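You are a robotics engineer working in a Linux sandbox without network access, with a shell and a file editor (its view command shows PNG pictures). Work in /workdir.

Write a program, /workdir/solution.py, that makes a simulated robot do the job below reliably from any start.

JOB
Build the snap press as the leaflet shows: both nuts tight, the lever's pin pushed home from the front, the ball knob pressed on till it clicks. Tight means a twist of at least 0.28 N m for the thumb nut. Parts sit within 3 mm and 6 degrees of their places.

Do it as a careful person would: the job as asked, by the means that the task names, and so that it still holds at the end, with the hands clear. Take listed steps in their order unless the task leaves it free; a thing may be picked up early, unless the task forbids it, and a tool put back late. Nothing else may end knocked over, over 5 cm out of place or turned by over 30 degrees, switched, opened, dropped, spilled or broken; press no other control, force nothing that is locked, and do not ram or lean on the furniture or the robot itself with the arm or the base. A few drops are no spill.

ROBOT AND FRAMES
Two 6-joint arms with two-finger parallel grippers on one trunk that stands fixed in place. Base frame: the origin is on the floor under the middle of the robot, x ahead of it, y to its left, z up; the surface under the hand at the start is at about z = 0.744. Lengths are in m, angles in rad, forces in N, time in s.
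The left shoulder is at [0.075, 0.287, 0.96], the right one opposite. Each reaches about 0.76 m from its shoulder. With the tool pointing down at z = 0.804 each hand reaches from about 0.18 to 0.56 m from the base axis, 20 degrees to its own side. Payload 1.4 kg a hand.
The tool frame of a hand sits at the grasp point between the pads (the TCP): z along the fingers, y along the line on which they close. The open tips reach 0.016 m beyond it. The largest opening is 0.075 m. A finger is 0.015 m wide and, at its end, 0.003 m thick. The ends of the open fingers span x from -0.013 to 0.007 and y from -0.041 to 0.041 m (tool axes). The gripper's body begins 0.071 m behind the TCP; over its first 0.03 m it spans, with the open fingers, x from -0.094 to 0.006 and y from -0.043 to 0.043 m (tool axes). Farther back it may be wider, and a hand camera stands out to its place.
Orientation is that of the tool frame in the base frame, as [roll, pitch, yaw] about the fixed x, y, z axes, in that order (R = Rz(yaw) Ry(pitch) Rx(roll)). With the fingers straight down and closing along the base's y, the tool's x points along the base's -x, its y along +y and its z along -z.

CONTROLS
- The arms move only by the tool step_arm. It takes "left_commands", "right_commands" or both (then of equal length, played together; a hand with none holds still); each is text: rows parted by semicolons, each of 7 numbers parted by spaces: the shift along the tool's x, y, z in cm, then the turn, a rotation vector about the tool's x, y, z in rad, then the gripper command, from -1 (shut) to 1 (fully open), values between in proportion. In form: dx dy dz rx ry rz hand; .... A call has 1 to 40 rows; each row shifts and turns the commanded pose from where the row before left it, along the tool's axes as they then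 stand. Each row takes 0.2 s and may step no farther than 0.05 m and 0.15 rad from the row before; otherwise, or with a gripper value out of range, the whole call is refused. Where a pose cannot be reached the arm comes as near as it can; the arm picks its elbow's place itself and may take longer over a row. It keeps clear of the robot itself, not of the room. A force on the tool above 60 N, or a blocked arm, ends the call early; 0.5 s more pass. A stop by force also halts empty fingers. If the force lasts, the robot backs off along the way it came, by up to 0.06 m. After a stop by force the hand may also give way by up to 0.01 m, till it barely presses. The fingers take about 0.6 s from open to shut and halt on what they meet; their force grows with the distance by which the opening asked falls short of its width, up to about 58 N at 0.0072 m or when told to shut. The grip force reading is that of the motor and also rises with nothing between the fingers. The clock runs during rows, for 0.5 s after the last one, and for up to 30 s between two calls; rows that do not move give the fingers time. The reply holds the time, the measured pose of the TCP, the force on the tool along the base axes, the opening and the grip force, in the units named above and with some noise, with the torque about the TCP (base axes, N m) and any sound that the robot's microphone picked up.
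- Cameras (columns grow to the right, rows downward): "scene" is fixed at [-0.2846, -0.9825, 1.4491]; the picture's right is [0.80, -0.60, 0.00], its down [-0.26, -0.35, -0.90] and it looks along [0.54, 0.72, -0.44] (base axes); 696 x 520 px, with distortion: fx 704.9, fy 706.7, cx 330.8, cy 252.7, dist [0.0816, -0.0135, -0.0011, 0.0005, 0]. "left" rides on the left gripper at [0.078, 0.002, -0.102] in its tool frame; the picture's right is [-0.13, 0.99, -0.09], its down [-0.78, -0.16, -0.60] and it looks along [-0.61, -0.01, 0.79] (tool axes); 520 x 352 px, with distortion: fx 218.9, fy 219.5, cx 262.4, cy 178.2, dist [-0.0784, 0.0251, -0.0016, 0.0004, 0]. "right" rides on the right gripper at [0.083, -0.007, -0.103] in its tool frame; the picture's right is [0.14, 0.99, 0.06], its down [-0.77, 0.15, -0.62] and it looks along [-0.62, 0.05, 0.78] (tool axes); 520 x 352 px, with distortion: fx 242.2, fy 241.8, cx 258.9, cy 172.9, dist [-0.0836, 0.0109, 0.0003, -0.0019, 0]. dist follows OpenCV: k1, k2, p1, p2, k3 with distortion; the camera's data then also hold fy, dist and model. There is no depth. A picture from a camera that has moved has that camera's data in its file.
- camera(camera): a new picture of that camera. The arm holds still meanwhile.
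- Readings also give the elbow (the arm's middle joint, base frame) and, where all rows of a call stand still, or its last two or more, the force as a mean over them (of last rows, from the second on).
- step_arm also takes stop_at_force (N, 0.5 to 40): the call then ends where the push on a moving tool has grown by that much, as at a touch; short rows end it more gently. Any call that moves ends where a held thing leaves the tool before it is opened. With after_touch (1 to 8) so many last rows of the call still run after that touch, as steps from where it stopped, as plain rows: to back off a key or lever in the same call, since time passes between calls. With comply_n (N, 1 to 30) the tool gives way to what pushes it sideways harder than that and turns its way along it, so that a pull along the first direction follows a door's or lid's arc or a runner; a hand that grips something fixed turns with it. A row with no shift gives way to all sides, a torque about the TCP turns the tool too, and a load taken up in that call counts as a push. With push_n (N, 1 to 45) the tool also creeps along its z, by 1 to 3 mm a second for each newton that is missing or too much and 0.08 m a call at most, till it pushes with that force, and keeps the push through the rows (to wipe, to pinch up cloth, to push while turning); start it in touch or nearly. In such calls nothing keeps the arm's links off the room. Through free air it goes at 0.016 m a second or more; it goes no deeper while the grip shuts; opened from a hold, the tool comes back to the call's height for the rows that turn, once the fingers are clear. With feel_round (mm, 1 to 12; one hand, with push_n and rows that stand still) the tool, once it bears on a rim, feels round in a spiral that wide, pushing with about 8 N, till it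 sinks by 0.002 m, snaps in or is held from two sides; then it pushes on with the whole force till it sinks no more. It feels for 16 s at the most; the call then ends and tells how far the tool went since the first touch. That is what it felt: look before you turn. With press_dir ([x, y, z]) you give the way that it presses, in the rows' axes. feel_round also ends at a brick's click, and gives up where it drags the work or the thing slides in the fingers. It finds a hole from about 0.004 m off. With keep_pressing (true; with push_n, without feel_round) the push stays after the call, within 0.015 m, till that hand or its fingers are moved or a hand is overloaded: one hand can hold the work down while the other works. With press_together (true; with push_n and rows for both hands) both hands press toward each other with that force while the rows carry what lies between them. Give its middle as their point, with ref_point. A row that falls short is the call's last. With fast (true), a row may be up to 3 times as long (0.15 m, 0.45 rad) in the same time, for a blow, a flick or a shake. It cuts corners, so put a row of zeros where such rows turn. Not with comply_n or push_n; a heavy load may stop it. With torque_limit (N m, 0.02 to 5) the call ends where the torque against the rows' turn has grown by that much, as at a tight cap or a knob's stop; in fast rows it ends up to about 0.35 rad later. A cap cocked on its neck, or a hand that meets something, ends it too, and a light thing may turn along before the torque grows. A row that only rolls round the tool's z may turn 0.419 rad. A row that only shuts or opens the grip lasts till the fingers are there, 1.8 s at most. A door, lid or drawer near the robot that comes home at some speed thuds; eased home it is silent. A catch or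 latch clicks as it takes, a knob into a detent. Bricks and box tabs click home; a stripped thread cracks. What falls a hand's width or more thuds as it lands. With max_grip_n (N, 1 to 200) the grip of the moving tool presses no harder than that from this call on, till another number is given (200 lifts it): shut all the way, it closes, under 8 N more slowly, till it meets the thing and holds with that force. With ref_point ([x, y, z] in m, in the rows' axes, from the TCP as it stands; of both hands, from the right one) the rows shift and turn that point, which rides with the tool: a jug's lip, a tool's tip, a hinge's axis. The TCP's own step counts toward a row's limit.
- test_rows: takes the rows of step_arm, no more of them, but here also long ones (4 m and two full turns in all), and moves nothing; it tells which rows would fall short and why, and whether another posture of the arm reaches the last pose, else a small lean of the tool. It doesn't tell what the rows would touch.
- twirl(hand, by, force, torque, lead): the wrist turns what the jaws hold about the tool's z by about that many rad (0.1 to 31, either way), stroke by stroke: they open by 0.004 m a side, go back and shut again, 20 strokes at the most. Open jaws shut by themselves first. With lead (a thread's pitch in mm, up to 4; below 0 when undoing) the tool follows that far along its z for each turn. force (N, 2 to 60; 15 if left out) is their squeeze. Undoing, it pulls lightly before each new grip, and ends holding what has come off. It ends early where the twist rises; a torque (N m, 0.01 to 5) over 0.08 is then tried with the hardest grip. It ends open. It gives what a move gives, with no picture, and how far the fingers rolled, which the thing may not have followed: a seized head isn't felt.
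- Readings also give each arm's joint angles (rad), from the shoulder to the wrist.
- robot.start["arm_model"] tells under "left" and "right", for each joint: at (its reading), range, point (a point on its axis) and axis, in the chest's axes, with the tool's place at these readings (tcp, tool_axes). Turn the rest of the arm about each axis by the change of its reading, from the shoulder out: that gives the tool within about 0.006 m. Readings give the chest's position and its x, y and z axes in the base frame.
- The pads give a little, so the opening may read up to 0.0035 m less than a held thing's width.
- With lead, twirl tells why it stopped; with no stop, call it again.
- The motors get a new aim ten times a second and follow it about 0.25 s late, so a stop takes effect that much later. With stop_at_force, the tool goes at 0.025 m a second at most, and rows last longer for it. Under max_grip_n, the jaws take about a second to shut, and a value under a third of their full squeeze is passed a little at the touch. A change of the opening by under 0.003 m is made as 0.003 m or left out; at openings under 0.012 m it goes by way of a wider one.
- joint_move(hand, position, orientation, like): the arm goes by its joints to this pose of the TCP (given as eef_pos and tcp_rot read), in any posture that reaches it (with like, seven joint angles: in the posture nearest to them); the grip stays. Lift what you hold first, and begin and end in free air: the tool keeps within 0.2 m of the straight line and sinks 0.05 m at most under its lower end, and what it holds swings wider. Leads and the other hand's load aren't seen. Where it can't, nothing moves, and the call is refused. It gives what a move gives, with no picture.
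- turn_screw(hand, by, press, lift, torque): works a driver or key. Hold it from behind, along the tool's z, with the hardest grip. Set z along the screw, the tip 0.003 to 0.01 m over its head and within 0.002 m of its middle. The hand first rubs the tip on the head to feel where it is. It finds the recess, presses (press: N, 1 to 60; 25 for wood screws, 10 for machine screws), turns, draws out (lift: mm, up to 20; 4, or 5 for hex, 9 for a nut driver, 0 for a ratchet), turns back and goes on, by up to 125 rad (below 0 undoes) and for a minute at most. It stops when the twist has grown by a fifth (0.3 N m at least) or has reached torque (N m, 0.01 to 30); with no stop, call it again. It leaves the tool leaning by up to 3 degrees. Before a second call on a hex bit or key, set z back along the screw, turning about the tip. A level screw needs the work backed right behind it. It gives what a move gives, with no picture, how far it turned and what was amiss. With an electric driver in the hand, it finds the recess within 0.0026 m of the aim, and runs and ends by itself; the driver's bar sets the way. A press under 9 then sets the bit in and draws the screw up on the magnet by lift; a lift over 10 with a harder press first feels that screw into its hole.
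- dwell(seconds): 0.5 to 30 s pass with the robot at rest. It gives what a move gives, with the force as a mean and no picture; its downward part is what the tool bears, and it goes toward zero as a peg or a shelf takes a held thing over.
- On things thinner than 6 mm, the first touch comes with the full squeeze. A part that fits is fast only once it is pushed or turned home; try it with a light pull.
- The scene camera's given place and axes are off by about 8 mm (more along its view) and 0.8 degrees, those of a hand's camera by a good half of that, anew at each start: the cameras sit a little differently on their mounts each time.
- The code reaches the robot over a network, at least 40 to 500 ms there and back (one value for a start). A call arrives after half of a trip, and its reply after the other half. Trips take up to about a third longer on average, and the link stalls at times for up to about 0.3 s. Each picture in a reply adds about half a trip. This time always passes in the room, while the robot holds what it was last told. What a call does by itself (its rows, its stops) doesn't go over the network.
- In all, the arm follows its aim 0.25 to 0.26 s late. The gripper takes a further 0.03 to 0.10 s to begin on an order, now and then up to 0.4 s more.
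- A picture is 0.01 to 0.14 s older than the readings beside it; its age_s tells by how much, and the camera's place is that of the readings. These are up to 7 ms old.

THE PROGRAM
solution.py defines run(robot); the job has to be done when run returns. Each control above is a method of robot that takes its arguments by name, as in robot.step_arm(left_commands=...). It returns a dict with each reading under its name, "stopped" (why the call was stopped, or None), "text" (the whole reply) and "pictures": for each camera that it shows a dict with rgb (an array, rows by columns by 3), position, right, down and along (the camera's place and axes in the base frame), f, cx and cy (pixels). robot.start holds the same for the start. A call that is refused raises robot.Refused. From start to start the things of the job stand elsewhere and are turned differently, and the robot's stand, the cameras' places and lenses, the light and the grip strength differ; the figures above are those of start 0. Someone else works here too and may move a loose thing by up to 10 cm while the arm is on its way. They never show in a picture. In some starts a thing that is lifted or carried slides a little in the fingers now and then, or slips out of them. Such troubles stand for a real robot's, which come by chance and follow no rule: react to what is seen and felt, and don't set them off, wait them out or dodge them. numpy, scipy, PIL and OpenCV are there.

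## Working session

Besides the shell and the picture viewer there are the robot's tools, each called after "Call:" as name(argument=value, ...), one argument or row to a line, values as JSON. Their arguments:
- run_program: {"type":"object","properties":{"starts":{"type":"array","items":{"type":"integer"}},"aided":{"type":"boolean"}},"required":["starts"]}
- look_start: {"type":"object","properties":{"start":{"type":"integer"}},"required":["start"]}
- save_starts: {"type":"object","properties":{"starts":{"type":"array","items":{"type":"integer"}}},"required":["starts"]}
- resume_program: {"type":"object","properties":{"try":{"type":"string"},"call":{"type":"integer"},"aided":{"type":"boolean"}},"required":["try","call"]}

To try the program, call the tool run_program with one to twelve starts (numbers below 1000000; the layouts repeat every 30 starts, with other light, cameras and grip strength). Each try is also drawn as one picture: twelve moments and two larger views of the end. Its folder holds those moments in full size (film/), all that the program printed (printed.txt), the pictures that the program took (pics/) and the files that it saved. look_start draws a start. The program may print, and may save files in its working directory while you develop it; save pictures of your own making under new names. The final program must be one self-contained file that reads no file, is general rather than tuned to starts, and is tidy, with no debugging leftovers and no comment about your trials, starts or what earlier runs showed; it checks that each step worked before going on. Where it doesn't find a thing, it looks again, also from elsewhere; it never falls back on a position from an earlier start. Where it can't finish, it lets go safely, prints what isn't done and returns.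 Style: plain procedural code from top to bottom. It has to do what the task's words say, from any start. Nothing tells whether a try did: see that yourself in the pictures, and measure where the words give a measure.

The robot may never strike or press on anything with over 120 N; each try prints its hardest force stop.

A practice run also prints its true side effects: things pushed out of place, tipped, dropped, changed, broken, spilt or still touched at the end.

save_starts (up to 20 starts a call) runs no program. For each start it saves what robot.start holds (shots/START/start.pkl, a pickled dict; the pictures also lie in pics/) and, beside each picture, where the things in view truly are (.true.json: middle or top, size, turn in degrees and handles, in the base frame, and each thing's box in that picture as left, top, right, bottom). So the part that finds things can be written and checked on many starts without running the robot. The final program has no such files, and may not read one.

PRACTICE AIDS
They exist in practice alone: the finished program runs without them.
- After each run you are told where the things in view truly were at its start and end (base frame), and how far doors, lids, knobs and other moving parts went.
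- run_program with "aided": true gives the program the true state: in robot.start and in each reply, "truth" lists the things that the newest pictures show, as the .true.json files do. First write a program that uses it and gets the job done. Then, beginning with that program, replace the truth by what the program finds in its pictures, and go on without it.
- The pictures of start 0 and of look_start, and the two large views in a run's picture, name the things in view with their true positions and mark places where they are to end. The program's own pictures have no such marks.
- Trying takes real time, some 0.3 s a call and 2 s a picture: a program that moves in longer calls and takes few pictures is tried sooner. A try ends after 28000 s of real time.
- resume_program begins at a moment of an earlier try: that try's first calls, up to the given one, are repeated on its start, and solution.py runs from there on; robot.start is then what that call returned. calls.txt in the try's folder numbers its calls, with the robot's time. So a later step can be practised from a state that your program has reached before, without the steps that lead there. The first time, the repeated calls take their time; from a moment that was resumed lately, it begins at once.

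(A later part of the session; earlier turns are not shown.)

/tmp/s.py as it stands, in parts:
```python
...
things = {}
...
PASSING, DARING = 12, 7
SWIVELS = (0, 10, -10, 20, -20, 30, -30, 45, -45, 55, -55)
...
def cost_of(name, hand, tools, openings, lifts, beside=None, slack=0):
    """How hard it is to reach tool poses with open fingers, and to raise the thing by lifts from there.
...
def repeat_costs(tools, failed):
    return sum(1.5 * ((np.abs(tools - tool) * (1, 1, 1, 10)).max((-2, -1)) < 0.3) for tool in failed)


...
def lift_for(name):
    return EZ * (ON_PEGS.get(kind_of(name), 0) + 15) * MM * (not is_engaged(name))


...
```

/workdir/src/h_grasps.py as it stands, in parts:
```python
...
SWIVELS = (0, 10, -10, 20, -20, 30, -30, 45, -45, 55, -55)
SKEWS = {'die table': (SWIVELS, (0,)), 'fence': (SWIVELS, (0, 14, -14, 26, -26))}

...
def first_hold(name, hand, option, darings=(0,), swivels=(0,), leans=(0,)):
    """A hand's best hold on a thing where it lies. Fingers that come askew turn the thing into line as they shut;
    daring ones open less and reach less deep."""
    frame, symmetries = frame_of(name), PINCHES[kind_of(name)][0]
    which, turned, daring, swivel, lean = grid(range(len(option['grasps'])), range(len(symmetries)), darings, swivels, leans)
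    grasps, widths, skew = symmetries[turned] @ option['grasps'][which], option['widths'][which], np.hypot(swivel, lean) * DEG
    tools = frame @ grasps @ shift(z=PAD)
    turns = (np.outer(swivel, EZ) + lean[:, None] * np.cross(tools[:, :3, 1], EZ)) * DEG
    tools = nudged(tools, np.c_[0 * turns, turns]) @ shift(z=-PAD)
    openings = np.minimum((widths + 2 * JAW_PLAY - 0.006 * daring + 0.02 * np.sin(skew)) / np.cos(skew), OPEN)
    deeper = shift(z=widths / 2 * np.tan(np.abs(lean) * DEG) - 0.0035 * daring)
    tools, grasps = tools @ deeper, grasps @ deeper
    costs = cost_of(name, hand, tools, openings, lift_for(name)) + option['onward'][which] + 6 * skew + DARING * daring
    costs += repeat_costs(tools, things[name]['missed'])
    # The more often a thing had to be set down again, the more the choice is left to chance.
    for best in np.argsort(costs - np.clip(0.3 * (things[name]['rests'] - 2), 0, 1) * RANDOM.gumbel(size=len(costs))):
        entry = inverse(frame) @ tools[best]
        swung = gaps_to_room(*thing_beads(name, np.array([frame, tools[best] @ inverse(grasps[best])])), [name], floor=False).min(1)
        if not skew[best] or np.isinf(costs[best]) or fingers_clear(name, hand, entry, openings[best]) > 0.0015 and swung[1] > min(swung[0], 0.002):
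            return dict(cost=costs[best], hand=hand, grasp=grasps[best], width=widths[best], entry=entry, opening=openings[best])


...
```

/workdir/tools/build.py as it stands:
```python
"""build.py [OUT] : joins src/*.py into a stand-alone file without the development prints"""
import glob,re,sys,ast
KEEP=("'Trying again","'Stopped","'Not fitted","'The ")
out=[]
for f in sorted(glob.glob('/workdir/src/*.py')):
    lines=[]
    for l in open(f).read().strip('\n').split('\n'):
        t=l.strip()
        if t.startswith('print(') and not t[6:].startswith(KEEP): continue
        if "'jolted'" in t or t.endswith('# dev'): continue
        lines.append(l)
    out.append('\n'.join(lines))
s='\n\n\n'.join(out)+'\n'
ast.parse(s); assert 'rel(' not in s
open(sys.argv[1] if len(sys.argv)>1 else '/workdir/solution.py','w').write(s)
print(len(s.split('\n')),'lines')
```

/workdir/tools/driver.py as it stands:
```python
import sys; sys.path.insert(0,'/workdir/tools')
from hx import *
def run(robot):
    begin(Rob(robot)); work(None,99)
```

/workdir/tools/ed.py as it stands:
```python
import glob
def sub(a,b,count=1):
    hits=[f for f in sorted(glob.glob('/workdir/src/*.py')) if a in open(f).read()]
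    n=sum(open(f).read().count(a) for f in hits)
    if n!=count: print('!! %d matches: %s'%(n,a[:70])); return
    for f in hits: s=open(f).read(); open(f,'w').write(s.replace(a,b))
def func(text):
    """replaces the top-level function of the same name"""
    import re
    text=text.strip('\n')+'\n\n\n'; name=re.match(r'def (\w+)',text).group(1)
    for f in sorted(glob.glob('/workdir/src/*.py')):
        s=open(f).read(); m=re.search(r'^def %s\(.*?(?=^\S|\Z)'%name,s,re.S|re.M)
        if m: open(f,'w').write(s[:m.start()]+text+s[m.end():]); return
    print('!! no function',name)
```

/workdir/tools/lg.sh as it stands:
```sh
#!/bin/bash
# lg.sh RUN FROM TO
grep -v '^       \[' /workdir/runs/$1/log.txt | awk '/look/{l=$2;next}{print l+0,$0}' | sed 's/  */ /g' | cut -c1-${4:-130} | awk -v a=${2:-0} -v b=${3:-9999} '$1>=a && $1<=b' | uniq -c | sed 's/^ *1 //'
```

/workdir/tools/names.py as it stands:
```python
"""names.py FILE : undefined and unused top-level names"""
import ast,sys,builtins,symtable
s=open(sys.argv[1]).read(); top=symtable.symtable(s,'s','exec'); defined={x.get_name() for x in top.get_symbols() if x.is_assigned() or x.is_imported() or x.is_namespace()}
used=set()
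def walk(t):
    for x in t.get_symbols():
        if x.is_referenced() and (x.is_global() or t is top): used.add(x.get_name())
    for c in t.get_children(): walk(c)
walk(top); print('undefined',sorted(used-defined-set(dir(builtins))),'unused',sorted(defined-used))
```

```bash
cd /workdir/tools; python - <<'E'
from ed import *
sub("SKEWS = {'die table': (SWIVELS, (0,)),", "SKEWS = {'die table': (SWIVELS[:5], (0,)),")
sub("""    costs = cost_of(name, hand, tools, openings, lift_for(name)) + option['onward'][which] + 6 * skew + DARING * daring
    costs += repeat_costs(tools, things[name]['missed'])
""","""    costs = cost_of(name, hand, tools, openings, lift_for(name)) + option['onward'][which] + DARING * daring
    costs += repeat_costs(tools, things[name]['missed']) + 6 * skew * min(1 + len(things[name]['missed']), 4)
""")
E
cd /workdir; grep -n "missed'\]" src/*.py; grep -n "def work" -A25 tools/hx.py; for f in runs/0[456]*_start*/log.txt; do grep -v "^   look" $f | grep -A2 "pick fence .* skew [1-9]" | grep -v "^--" | tr '\n' ' ' | sed "s|^|$(basename $(dirname $f)) |; s/$/\n/"; done | cut -c1-420 | head -40
```

```text
src/h_grasps.py:225:    costs += repeat_costs(tools, things[name]['missed']) + 6 * skew * min(1 + len(things[name]['missed']), 4)
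src/j_handling.py:76:        thing['missed'].append(frame_of(name) @ hold['entry'])
src/l_nuts.py:25:    return hand, tools[len(things[name]['missed']) % 3 * len(tools) // 4:]
src/l_nuts.py:54:            things[name]['missed'].append(stroke[0])
44:def work(first,last):
45-    t0=time.time()
46-    try:
47-        if first is None: survey()
48-        for k,step in list(enumerate(STEPS))[first:last]:
49-            save('%d %s'%(k,step[-1])); carry_out(*step)
50-        if last>=len(STEPS): say('BUILT'); print('BUILT'); stand_clear('right'); stand_clear('left')
51-    except Trouble as e: say(e); print('STOPPED',e); save('stop'); stand_clear('right'); stand_clear('left')
52-    except Exception:
53-        import traceback; say(traceback.format_exc()[-300:]); print('CRASH',traceback.format_exc())
54-    save('end'); say(round(time.time()-t0))
040_start37 pick fence right 3.2 skew 14 grip fence right w 15.4 14.6 s 0.960 [-4.7  0.7 -7.3] carry fence 0.6 
040_start39 pick fence right 4.5 skew 10 grip fence right w 15.8 15.1 s 0.989 [ 0.1 -0.1  1.7] carry fence inf 
040_start43 pick fence right 5.7 skew 17 grip fence right w 15.6 15.0 s 0.975 [-0.4  0.2  1. ] carry fence inf 
040_start44 pick fence right 3.3 skew 17 grip fence right w 15.5 14.9 s 0.970 [-0.3  0.3 -0.1] carry fence inf 
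041_start37 pick fence right 2.9 skew 14 Trying again: the fence is not where it was find_near fence [0.29 0.29 0.26 0.2  0.26] [ 0.716 -0.31   0.742] [-0.016 -0.005  1.   ] pick fence right 4.8 skew 33 grip fence right w 15.4 14.6 s 0.961 [-5.  -0.7 -6.6] carry fence 0.4 
041_start48 pick fence right 3.8 skew 26 grip fence right w 15.6 15.0 s 0.977 [-1.9  2.6 -8.5] carry fence 0.8 
041_start52 pick fence right 3.6 skew 10 grip fence right w 14.8 14.5 s 0.923 [-1.6 -0.2 -3. ] carry fence 0.4 
041_start56 pick fence right 7.3 skew 20 grip fence right w 15.1 14.6 s 0.941 [-1.2  0.3 -1.6] carry fence inf 
043_start67 pick fence right 3.8 skew 14 grip fence right w 15.3 15.0 s 0.959 [-1.3  0.8 -1.8] carry fence inf 
043_start69 pick fence right 4.6 skew 10 grip fence right w 15.7 15.0 s 0.982 [-0.6  0.4 -1.1] carry fence inf 
043_start73 pick fence right 5.6 skew 17 grip fence right w 15.6 15.4 s 0.976 [-1.1 -0.5 -1. ] carry fence inf 
043_start74 pick fence right 3.3 skew 17 grip fence right w 15.4 14.9 s 0.964 [-1.9  0.6 -1.3] carry fence inf 
045_start103 pick fence right 6.2 skew 24 grip fence right w 15.6 14.9 s 0.976 [-1.  -1.5 -2.1] carry fence inf 
045_start78 pick fence right 2.5 skew 14 grip fence right w 15.7 15.2 s 0.979 [-0.1  0.5  0.8] carry fence inf 
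045_start82 pick fence right 4.1 skew 17 grip fence right w 14.7 14.4 s 0.922 [-1.4  0.2 -2.3] carry fence 4.3 
051_start104 pick fence right 3.1 skew 17 grip fence right w 15.4 15.0 s 0.965 [-2.9  0.3 -2.1] carry fence inf 0.03 
051_start97 pick fence right 3.3 skew 14 grip fence right w 15.3 14.9 s 0.956 [2.6 0.2 5.2] carry fence inf 0.05 
051_start99 pick fence right 4.9 skew 14 grip fence right w 15.7 15.4 s 0.983 [-1.4  0.8 -0.2] carry fence inf 0.05 
052_start108 pick fence right 2.5 skew 14 grip fence right w 15.6 14.8 s 0.977 [ 3.1 -1.   4.3] carry fence inf 0.02 
052_start112 pick fence right 2.8 skew 10 grip fence right w 14.7 14.1 s 0.922 [ 2.  -0.5  2.5] carry fence inf 0.06 
052_start133 pick fence right 5.8 skew 24 Trying again: the fence is not where it was find_near fence [0.34 0.32 0.31 0.31 0.31 0.17] [ 0.626 -0.272  0.739] [0.037 0.    0.999] pick fence right 4.7 skew 14 grip fence right w 15.6 15.0 s 0.975 [-0.2  1.7 -2.3] carry fence inf 0.03 
055_start121 pick fence right 6.0 skew 14 grip fence right w 16.0 15.8 s 0.999 [3.5 2.4 3.2] carry fence inf 0.02 
055_start134 pick fence right 3.8 skew 17 grip fence right w 15.5 15.2 s 0.967 [-1.  -0.  -0.5] carry fence inf 0.03 
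055_start177 pick fence right 2.8 skew 10 grip fence right w 15.6 14.9 s 0.974 [-0.2 -0.1  0.1] carry fence 1.8 0.02 
056_start127 pick fence right 3.1 skew 14 grip fence right w 15.4 14.8 s 0.962 [-2.2  0.9 -1.6] carry fence inf 0.04 
056_start129 pick fence right 4.6 skew 10 grip fence right w 15.7 15.2 s 0.981 [-0.8  0.1  0.3] carry fence inf 0.05 
056_start138 pick fence right 2.7 skew 14 grip fence right w 15.6 15.2 s 0.976 [-1.2  0.3 -1.8] carry fence inf 0.02 
056_start142 pick fence right 3.0 skew 10 grip fence right w 14.8 14.3 s 0.922 [-0.1 -0.5 -1.1] carry fence 0.6 0.07 
057_start163 pick fence right 5.7 skew 24 grip fence right w 15.6 15.4 s 0.975 [-2.3 -0.3 -3.6] carry fence 1.2 0.03 
058_start151 pick fence right 8.8 skew 24 grip fence right w 15.9 15.4 s 0.996 [ 0.8 -0.4  1.2] carry fence inf 0.02 
058_start157 pick fence right 3.6 skew 17 grip fence right w 15.4 14.7 s 0.961 [-0.1 -0.4  1.3] carry fence inf 0.04 
058_start159 pick fence right 4.8 skew 14 grip fence right w 15.7 15.2 s 0.983 [-1.3  0.5 -1.3] carry fence inf 0.05 
058_start164 pick fence right 3.8 skew 17 grip fence right w 15.4 15.2 s 0.965 [-4.9  0.6 -4.8] carry fence 0.4 0.03 
066_start181 pick fence right 7.2 skew 24 grip fence right w 16.0 15.5 s 1.000 [-1.  -0.4 -1.4] carry fence inf 0.02 
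066_start187 pick fence right 3.7 skew 17 grip fence right w 15.3 14.9 s 0.958 [-2.   0.6 -2.7] carry fence 4.7 0.05 
066_start189 pick fence right 5.0 skew 14 grip fence right w 15.8 15.5 s 0.986 [-3.1 -0.3 -3.3] carry fence 2.1 0.06 
```

```bash
cd /workdir; sed 's/work(None,99)/work(None,1)/' tools/driver.py > solution.py; cat solution.py
```

```text
import sys; sys.path.insert(0,'/workdir/tools')
from hx import *
def run(robot):
    begin(Rob(robot)); work(None,1)
```

Call:
run_program(
  starts=[184,192,64,77],
)

```text
start 184: the program ran to its end; ended at 194 s after 112 calls; force stops 0; side effects: none; picture: runs/067_start184/film.png
truly, at the start (base frame, m): die table middle [0.772, 0.32, 0.738], turned 53.0 degrees; edge fence middle [0.624, -0.344, 0.744], turned 57.0 degrees; lower die middle [0.554, -0.257, 0.765], turned -144.0 degrees; return spring middle [0.45, -0.207, 0.778], turned -99.0 degrees; return spring middle [0.432, -0.314, 0.778], turned -99.0 degrees; guide bar middle [0.429, 0.3, 0.755], turned -91.0 degrees; ram middle [0.545, -0.369, 0.783], turned 31.0 degrees; press head middle [0.466, 0.158, 0.77], turned 82.0 degrees; press lever middle [0.517, 0.281, 0.758], turned 139.0 degrees; pivot pin middle [0.55, -0.313, 0.759], turned -89.0 degrees; thumb nut middle [0.441, -0.261, 0.76], turned 59.0 degrees; thumb nut middle [0.424, -0.367, 0.76], turned 101.0 degrees; ball knob middle [0.371, -0.185, 0.746], turned -110.0 degrees; cone spring middle [0.401, -0.56, 0.765], turned -119.0 degrees; tension disc middle [0.43, -0.508, 0.758], turned -119.0 degrees; peg board middle [0.443, -0.549, 0.746], turned -119.0 degrees
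truly, at the end (base frame, m): die table middle [0.519, -0.037, 0.755], turned 85.0 degrees; edge fence middle [0.624, -0.344, 0.744], turned 57.0 degrees; lower die middle [0.554, -0.257, 0.765], turned -144.0 degrees; return spring middle [0.45, -0.207, 0.778], turned -99.0 degrees; return spring middle [0.432, -0.314, 0.778], turned -99.0 degrees; guide bar middle [0.429, 0.3, 0.755], turned -91.0 degrees; ram middle [0.545, -0.369, 0.783], turned 31.0 degrees; press head middle [0.466, 0.158, 0.77], turned 82.0 degrees; press lever middle [0.517, 0.281, 0.758], turned 139.0 degrees; pivot pin middle [0.55, -0.313, 0.759], turned -89.0 degrees; thumb nut middle [0.441, -0.261, 0.76], turned 59.0 degrees; thumb nut middle [0.424, -0.367, 0.76], turned 101.0 degrees; ball knob middle [0.371, -0.185, 0.746], turned -110.0 degrees; leaflet middle [0.729, -0.055, 0.873], turned -95.0 degrees; peg board middle [0.437, -0.287, 0.745], turned -99.0 degrees; pin rack middle [0.55, -0.313, 0.748], turned -94.0 degrees
158

start 192: the program ran to its end; ended at 243 s after 125 calls; force stops 0; side effects: none; picture: runs/067_start192/film.png
truly, at the start (base frame, m): edge fence middle [0.586, -0.218, 0.759], turned -148.0 degrees; lower die middle [0.497, -0.048, 0.78], turned -62.0 degrees; return spring middle [0.401, -0.078, 0.794], turned -90.0 degrees; return spring middle [0.4, -0.19, 0.794], turned -90.0 degrees; guide bar middle [0.331, 0.452, 0.77], turned -97.0 degrees; ram middle [0.475, -0.161, 0.799], turned 53.0 degrees; press head middle [0.559, 0.499, 0.76], turned 154.0 degrees; press lever middle [0.408, 0.447, 0.773], turned -117.0 degrees; pivot pin middle [0.486, -0.105, 0.775], turned -31.0 degrees; thumb nut middle [0.4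, -0.134, 0.776], turned 123.0 degrees; thumb nut middle [0.4, -0.245, 0.776], turned 137.0 degrees; ball knob middle [0.315, -0.092, 0.761], turned -79.0 degrees; cone spring middle [0.379, -0.402, 0.776], turned -126.0 degrees; tension nut middle [0.424, -0.436, 0.774], turned -126.0 degrees; tension disc middle [0.409, -0.36, 0.77], turned -126.0 degrees; peg board middle [0.417, -0.398, 0.759], turned -126.0 degrees
truly, at the end (base frame, m): die table middle [0.441, 0.11, 0.77], turned 90.0 degrees; edge fence middle [0.586, -0.218, 0.759], turned -148.0 degrees; lower die middle [0.497, -0.048, 0.78], turned -62.0 degrees; return spring middle [0.401, -0.078, 0.794], turned -90.0 degrees; return spring middle [0.4, -0.19, 0.794], turned -90.0 degrees; guide bar middle [0.331, 0.452, 0.77], turned -97.0 degrees; ram middle [0.475, -0.161, 0.799], turned 53.0 degrees; press head middle [0.36, 0.256, 0.76], turned -150.0 degrees; press lever middle [0.408, 0.447, 0.773], turned -117.0 degrees; pivot pin middle [0.486, -0.105, 0.775], turned -31.0 degrees; thumb nut middle [0.4, -0.134, 0.776], turned 123.0 degrees; thumb nut middle [0.4, -0.245, 0.776], turned 137.0 degrees; ball knob middle [0.315, -0.092, 0.761], turned -79.0 degrees; leaflet middle [0.652, 0.111, 0.883], turned -90.0 degrees; pin rack middle [0.486, -0.105, 0.763], turned -101.0 degrees; peg board middle [0.4, -0.162, 0.76], turned -90.0 degrees
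202

start 64: the program ran to its end; ended at 182 s after 110 calls; force stops 0; side effects: none; picture: runs/067_start64/film.png
truly, at the start (base frame, m): die table middle [0.772, 0.32, 0.738], turned 53.0 degrees; edge fence middle [0.624, -0.344, 0.744], turned 57.0 degrees; lower die middle [0.554, -0.257, 0.765], turned -144.0 degrees; return spring middle [0.45, -0.207, 0.778], turned -99.0 degrees; return spring middle [0.432, -0.314, 0.778], turned -99.0 degrees; guide bar middle [0.429, 0.3, 0.755], turned -91.0 degrees; ram middle [0.545, -0.369, 0.783], turned 31.0 degrees; press head middle [0.466, 0.158, 0.77], turned 82.0 degrees; press lever middle [0.517, 0.281, 0.758], turned 140.0 degrees; pivot pin middle [0.55, -0.313, 0.759], turned -89.0 degrees; thumb nut middle [0.441, -0.261, 0.76], turned 59.0 degrees; thumb nut middle [0.424, -0.367, 0.76], turned 101.0 degrees; ball knob middle [0.371, -0.185, 0.746], turned -110.0 degrees; peg board middle [0.437, -0.287, 0.745], turned -99.0 degrees; pin rack middle [0.55, -0.313, 0.748], turned -94.0 degrees; tension disc middle [0.43, -0.508, 0.758], turned -119.0 degrees
truly, at the end (base frame, m): die table middle [0.518, -0.038, 0.755], turned 85.0 degrees; edge fence middle [0.624, -0.344, 0.744], turned 57.0 degrees; lower die middle [0.554, -0.257, 0.765], turned -144.0 degrees; return spring middle [0.45, -0.207, 0.778], turned -99.0 degrees; return spring middle [0.432, -0.314, 0.778], turned -99.0 degrees; guide bar middle [0.429, 0.3, 0.755], turned -91.0 degrees; ram middle [0.545, -0.369, 0.783], turned 31.0 degrees; press head middle [0.466, 0.158, 0.77], turned 82.0 degrees; press lever middle [0.517, 0.281, 0.758], turned 140.0 degrees; pivot pin middle [0.55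, -0.313, 0.759], turned -89.0 degrees; thumb nut middle [0.441, -0.261, 0.76], turned 59.0 degrees; thumb nut middle [0.424, -0.367, 0.76], turned 101.0 degrees; ball knob middle [0.371, -0.185, 0.746], turned -110.0 degrees; leaflet middle [0.729, -0.055, 0.873], turned -95.0 degrees; peg board middle [0.437, -0.287, 0.745], turned -99.0 degrees; pin rack middle [0.55, -0.313, 0.748], turned -94.0 degrees
165

start 77: the program ran to its end; ended at 136 s after 81 calls; force stops 0; side effects: none; picture: runs/067_start77/film.png
truly, at the start (base frame, m): die table middle [0.741, 0.347, 0.746], turned 19.0 degrees; edge fence middle [0.584, -0.309, 0.752], turned 19.0 degrees; lower die middle [0.527, -0.13, 0.773], turned -91.0 degrees; return spring middle [0.445, -0.109, 0.787], turned -105.0 degrees; return spring middle [0.418, -0.215, 0.787], turned -105.0 degrees; guide bar middle [0.362, 0.323, 0.763], turned 91.0 degrees; ram middle [0.498, -0.239, 0.792], turned 64.0 degrees; press head middle [0.506, 0.195, 0.768], turned 175.0 degrees; press lever middle [0.453, 0.361, 0.766], turned 111.0 degrees; pivot pin middle [0.512, -0.185, 0.768], turned -55.0 degrees; thumb nut middle [0.432, -0.162, 0.769], turned 35.0 degrees; thumb nut middle [0.404, -0.267, 0.769], turned 146.0 degrees; ball knob middle [0.341, -0.221, 0.754], turned -60.0 degrees; peg board middle [0.425, -0.188, 0.753], turned -105.0 degrees; pin rack middle [0.512, -0.185, 0.757], turned -105.0 degrees; tension disc middle [0.382, -0.444, 0.766], turned -119.0 degrees
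truly, at the end (base frame, m): die table middle [0.482, 0.032, 0.764], turned -94.0 degrees; edge fence middle [0.584, -0.309, 0.752], turned 19.0 degrees; lower die middle [0.527, -0.13, 0.773], turned -91.0 degrees; return spring middle [0.445, -0.109, 0.787], turned -105.0 degrees; return spring middle [0.418, -0.215, 0.787], turned -105.0 degrees; guide bar middle [0.362, 0.323, 0.763], turned 91.0 degrees; ram middle [0.498, -0.239, 0.792], turned 64.0 degrees; press head middle [0.506, 0.195, 0.768], turned 175.0 degrees; pivot pin middle [0.512, -0.185, 0.768], turned -55.0 degrees; thumb nut middle [0.432, -0.162, 0.769], turned 35.0 degrees; thumb nut middle [0.404, -0.267, 0.769], turned 146.0 degrees; ball knob middle [0.341, -0.221, 0.754], turned -60.0 degrees; leaflet middle [0.693, 0.016, 0.881], turned -94.0 degrees; pin rack middle [0.512, -0.185, 0.757], turned -105.0 degrees; peg board middle [0.425, -0.188, 0.753], turned -105.0 degrees; parts board middle [0.464, 0.339, 0.748], turned -79.0 degrees
128
```

```bash
cd /workdir; for s in 184 192 64 77; do echo == $s; bash tools/lg.sh 067_start$s 0 400 | grep -v "confirm\|find_near" | cut -c1-90; done; python tools/build.py; python tools/names.py solution.py; cp solution.py solution_068.txt; rm -rf /tmp/src_068; cp -r src /tmp/src_068; wc -l solution.py
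```

```text
== 184
20 CHECKPOINT 20 0 die table t=22
27 draw die table -1.3 [ 12. 52. -77.] [-73. 9. 0.]
47 pick die table left 5.5 skew 0
55 grip die table left w 26.5 25.6 s 0.963 [ 0.3 -0.2 -2.6]
61 carry die table inf 0.11
61 aside die table 4.1
69 pick die table right 2.0 skew 0
78 grip die table right w 50.1 49.0 s 0.962 [-2.1 -1.5 -0.9]
82 carry die table 1.3 0.11
91 entered die table 1
112 DONE die table [ 0.2 0.2 0.3 -0.1 -0.1 -0.2]
112 CHECKPOINT 112 end t=193
== 192
20 CHECKPOINT 20 0 die table t=23
20 pick die table left 6.7 skew 10
29 grip die table left w 51.5 54.8 s 0.990 [-1.5 0.3 -0.2]
29 Trying again: the fingers missed the die table
45 pick head left 6.0 skew 0
53 grip head left w 13.9 13.6 s 0.989 [-1.7 -0.8 0.6]
57 aside head 5.4
65 draw die table -2.4 [-8. 43. -5.] [-70. 12. 0.]
84 pick die table left 2.9 skew 0
92 grip die table left w 51.5 51.3 s 0.990 [-3. -0.5 0.9]
98 carry die table 0.9 0.07
107 entered die table 1
125 DONE die table [ 0.4 -0.2 0.5 0. 0.2 0.1]
125 CHECKPOINT 125 end t=242
== 64
20 CHECKPOINT 20 0 die table t=21
27 draw die table -1.8 [-6. 55. 46.] [-63. -18. 0.]
50 pick die table left 4.9 skew 0
58 grip die table left w 26.4 25.4 s 0.959 [-1.7 0.1 0.2]
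63 carry die table inf 0.08
63 aside die table 4.0
71 pick die table right 2.0 skew 0
80 grip die table right w 49.7 48.8 s 0.956 [-0. -0.4 -1.2]
84 carry die table 0.6 0.08
94 entered die table 1
110 DONE die table [-0.3 -0.1 0.7 0. 0. -0.3]
110 CHECKPOINT 110 end t=182
== 77
20 CHECKPOINT 20 0 die table t=24
20 pick die table left 5.0 skew 0
29 grip die table left w 49.9 50.0 s 0.960 [-0.9 0.1 -1.6]
33 carry die table inf 0.08
33 aside die table 3.5
41 pick die table left 2.3 skew 0
49 grip die table left w 50.6 50.0 s 0.972 [-1.1 1.6 -0.6]
53 carry die table 0.8 0.08
63 entered die table 1
81 DONE die table [ 0.1 0.1 0.2 -0.2 0. 0.3]
81 CHECKPOINT 81 end t=135
2379 lines
undefined [] unused ['run', 'set_in']
2378 solution.py
```

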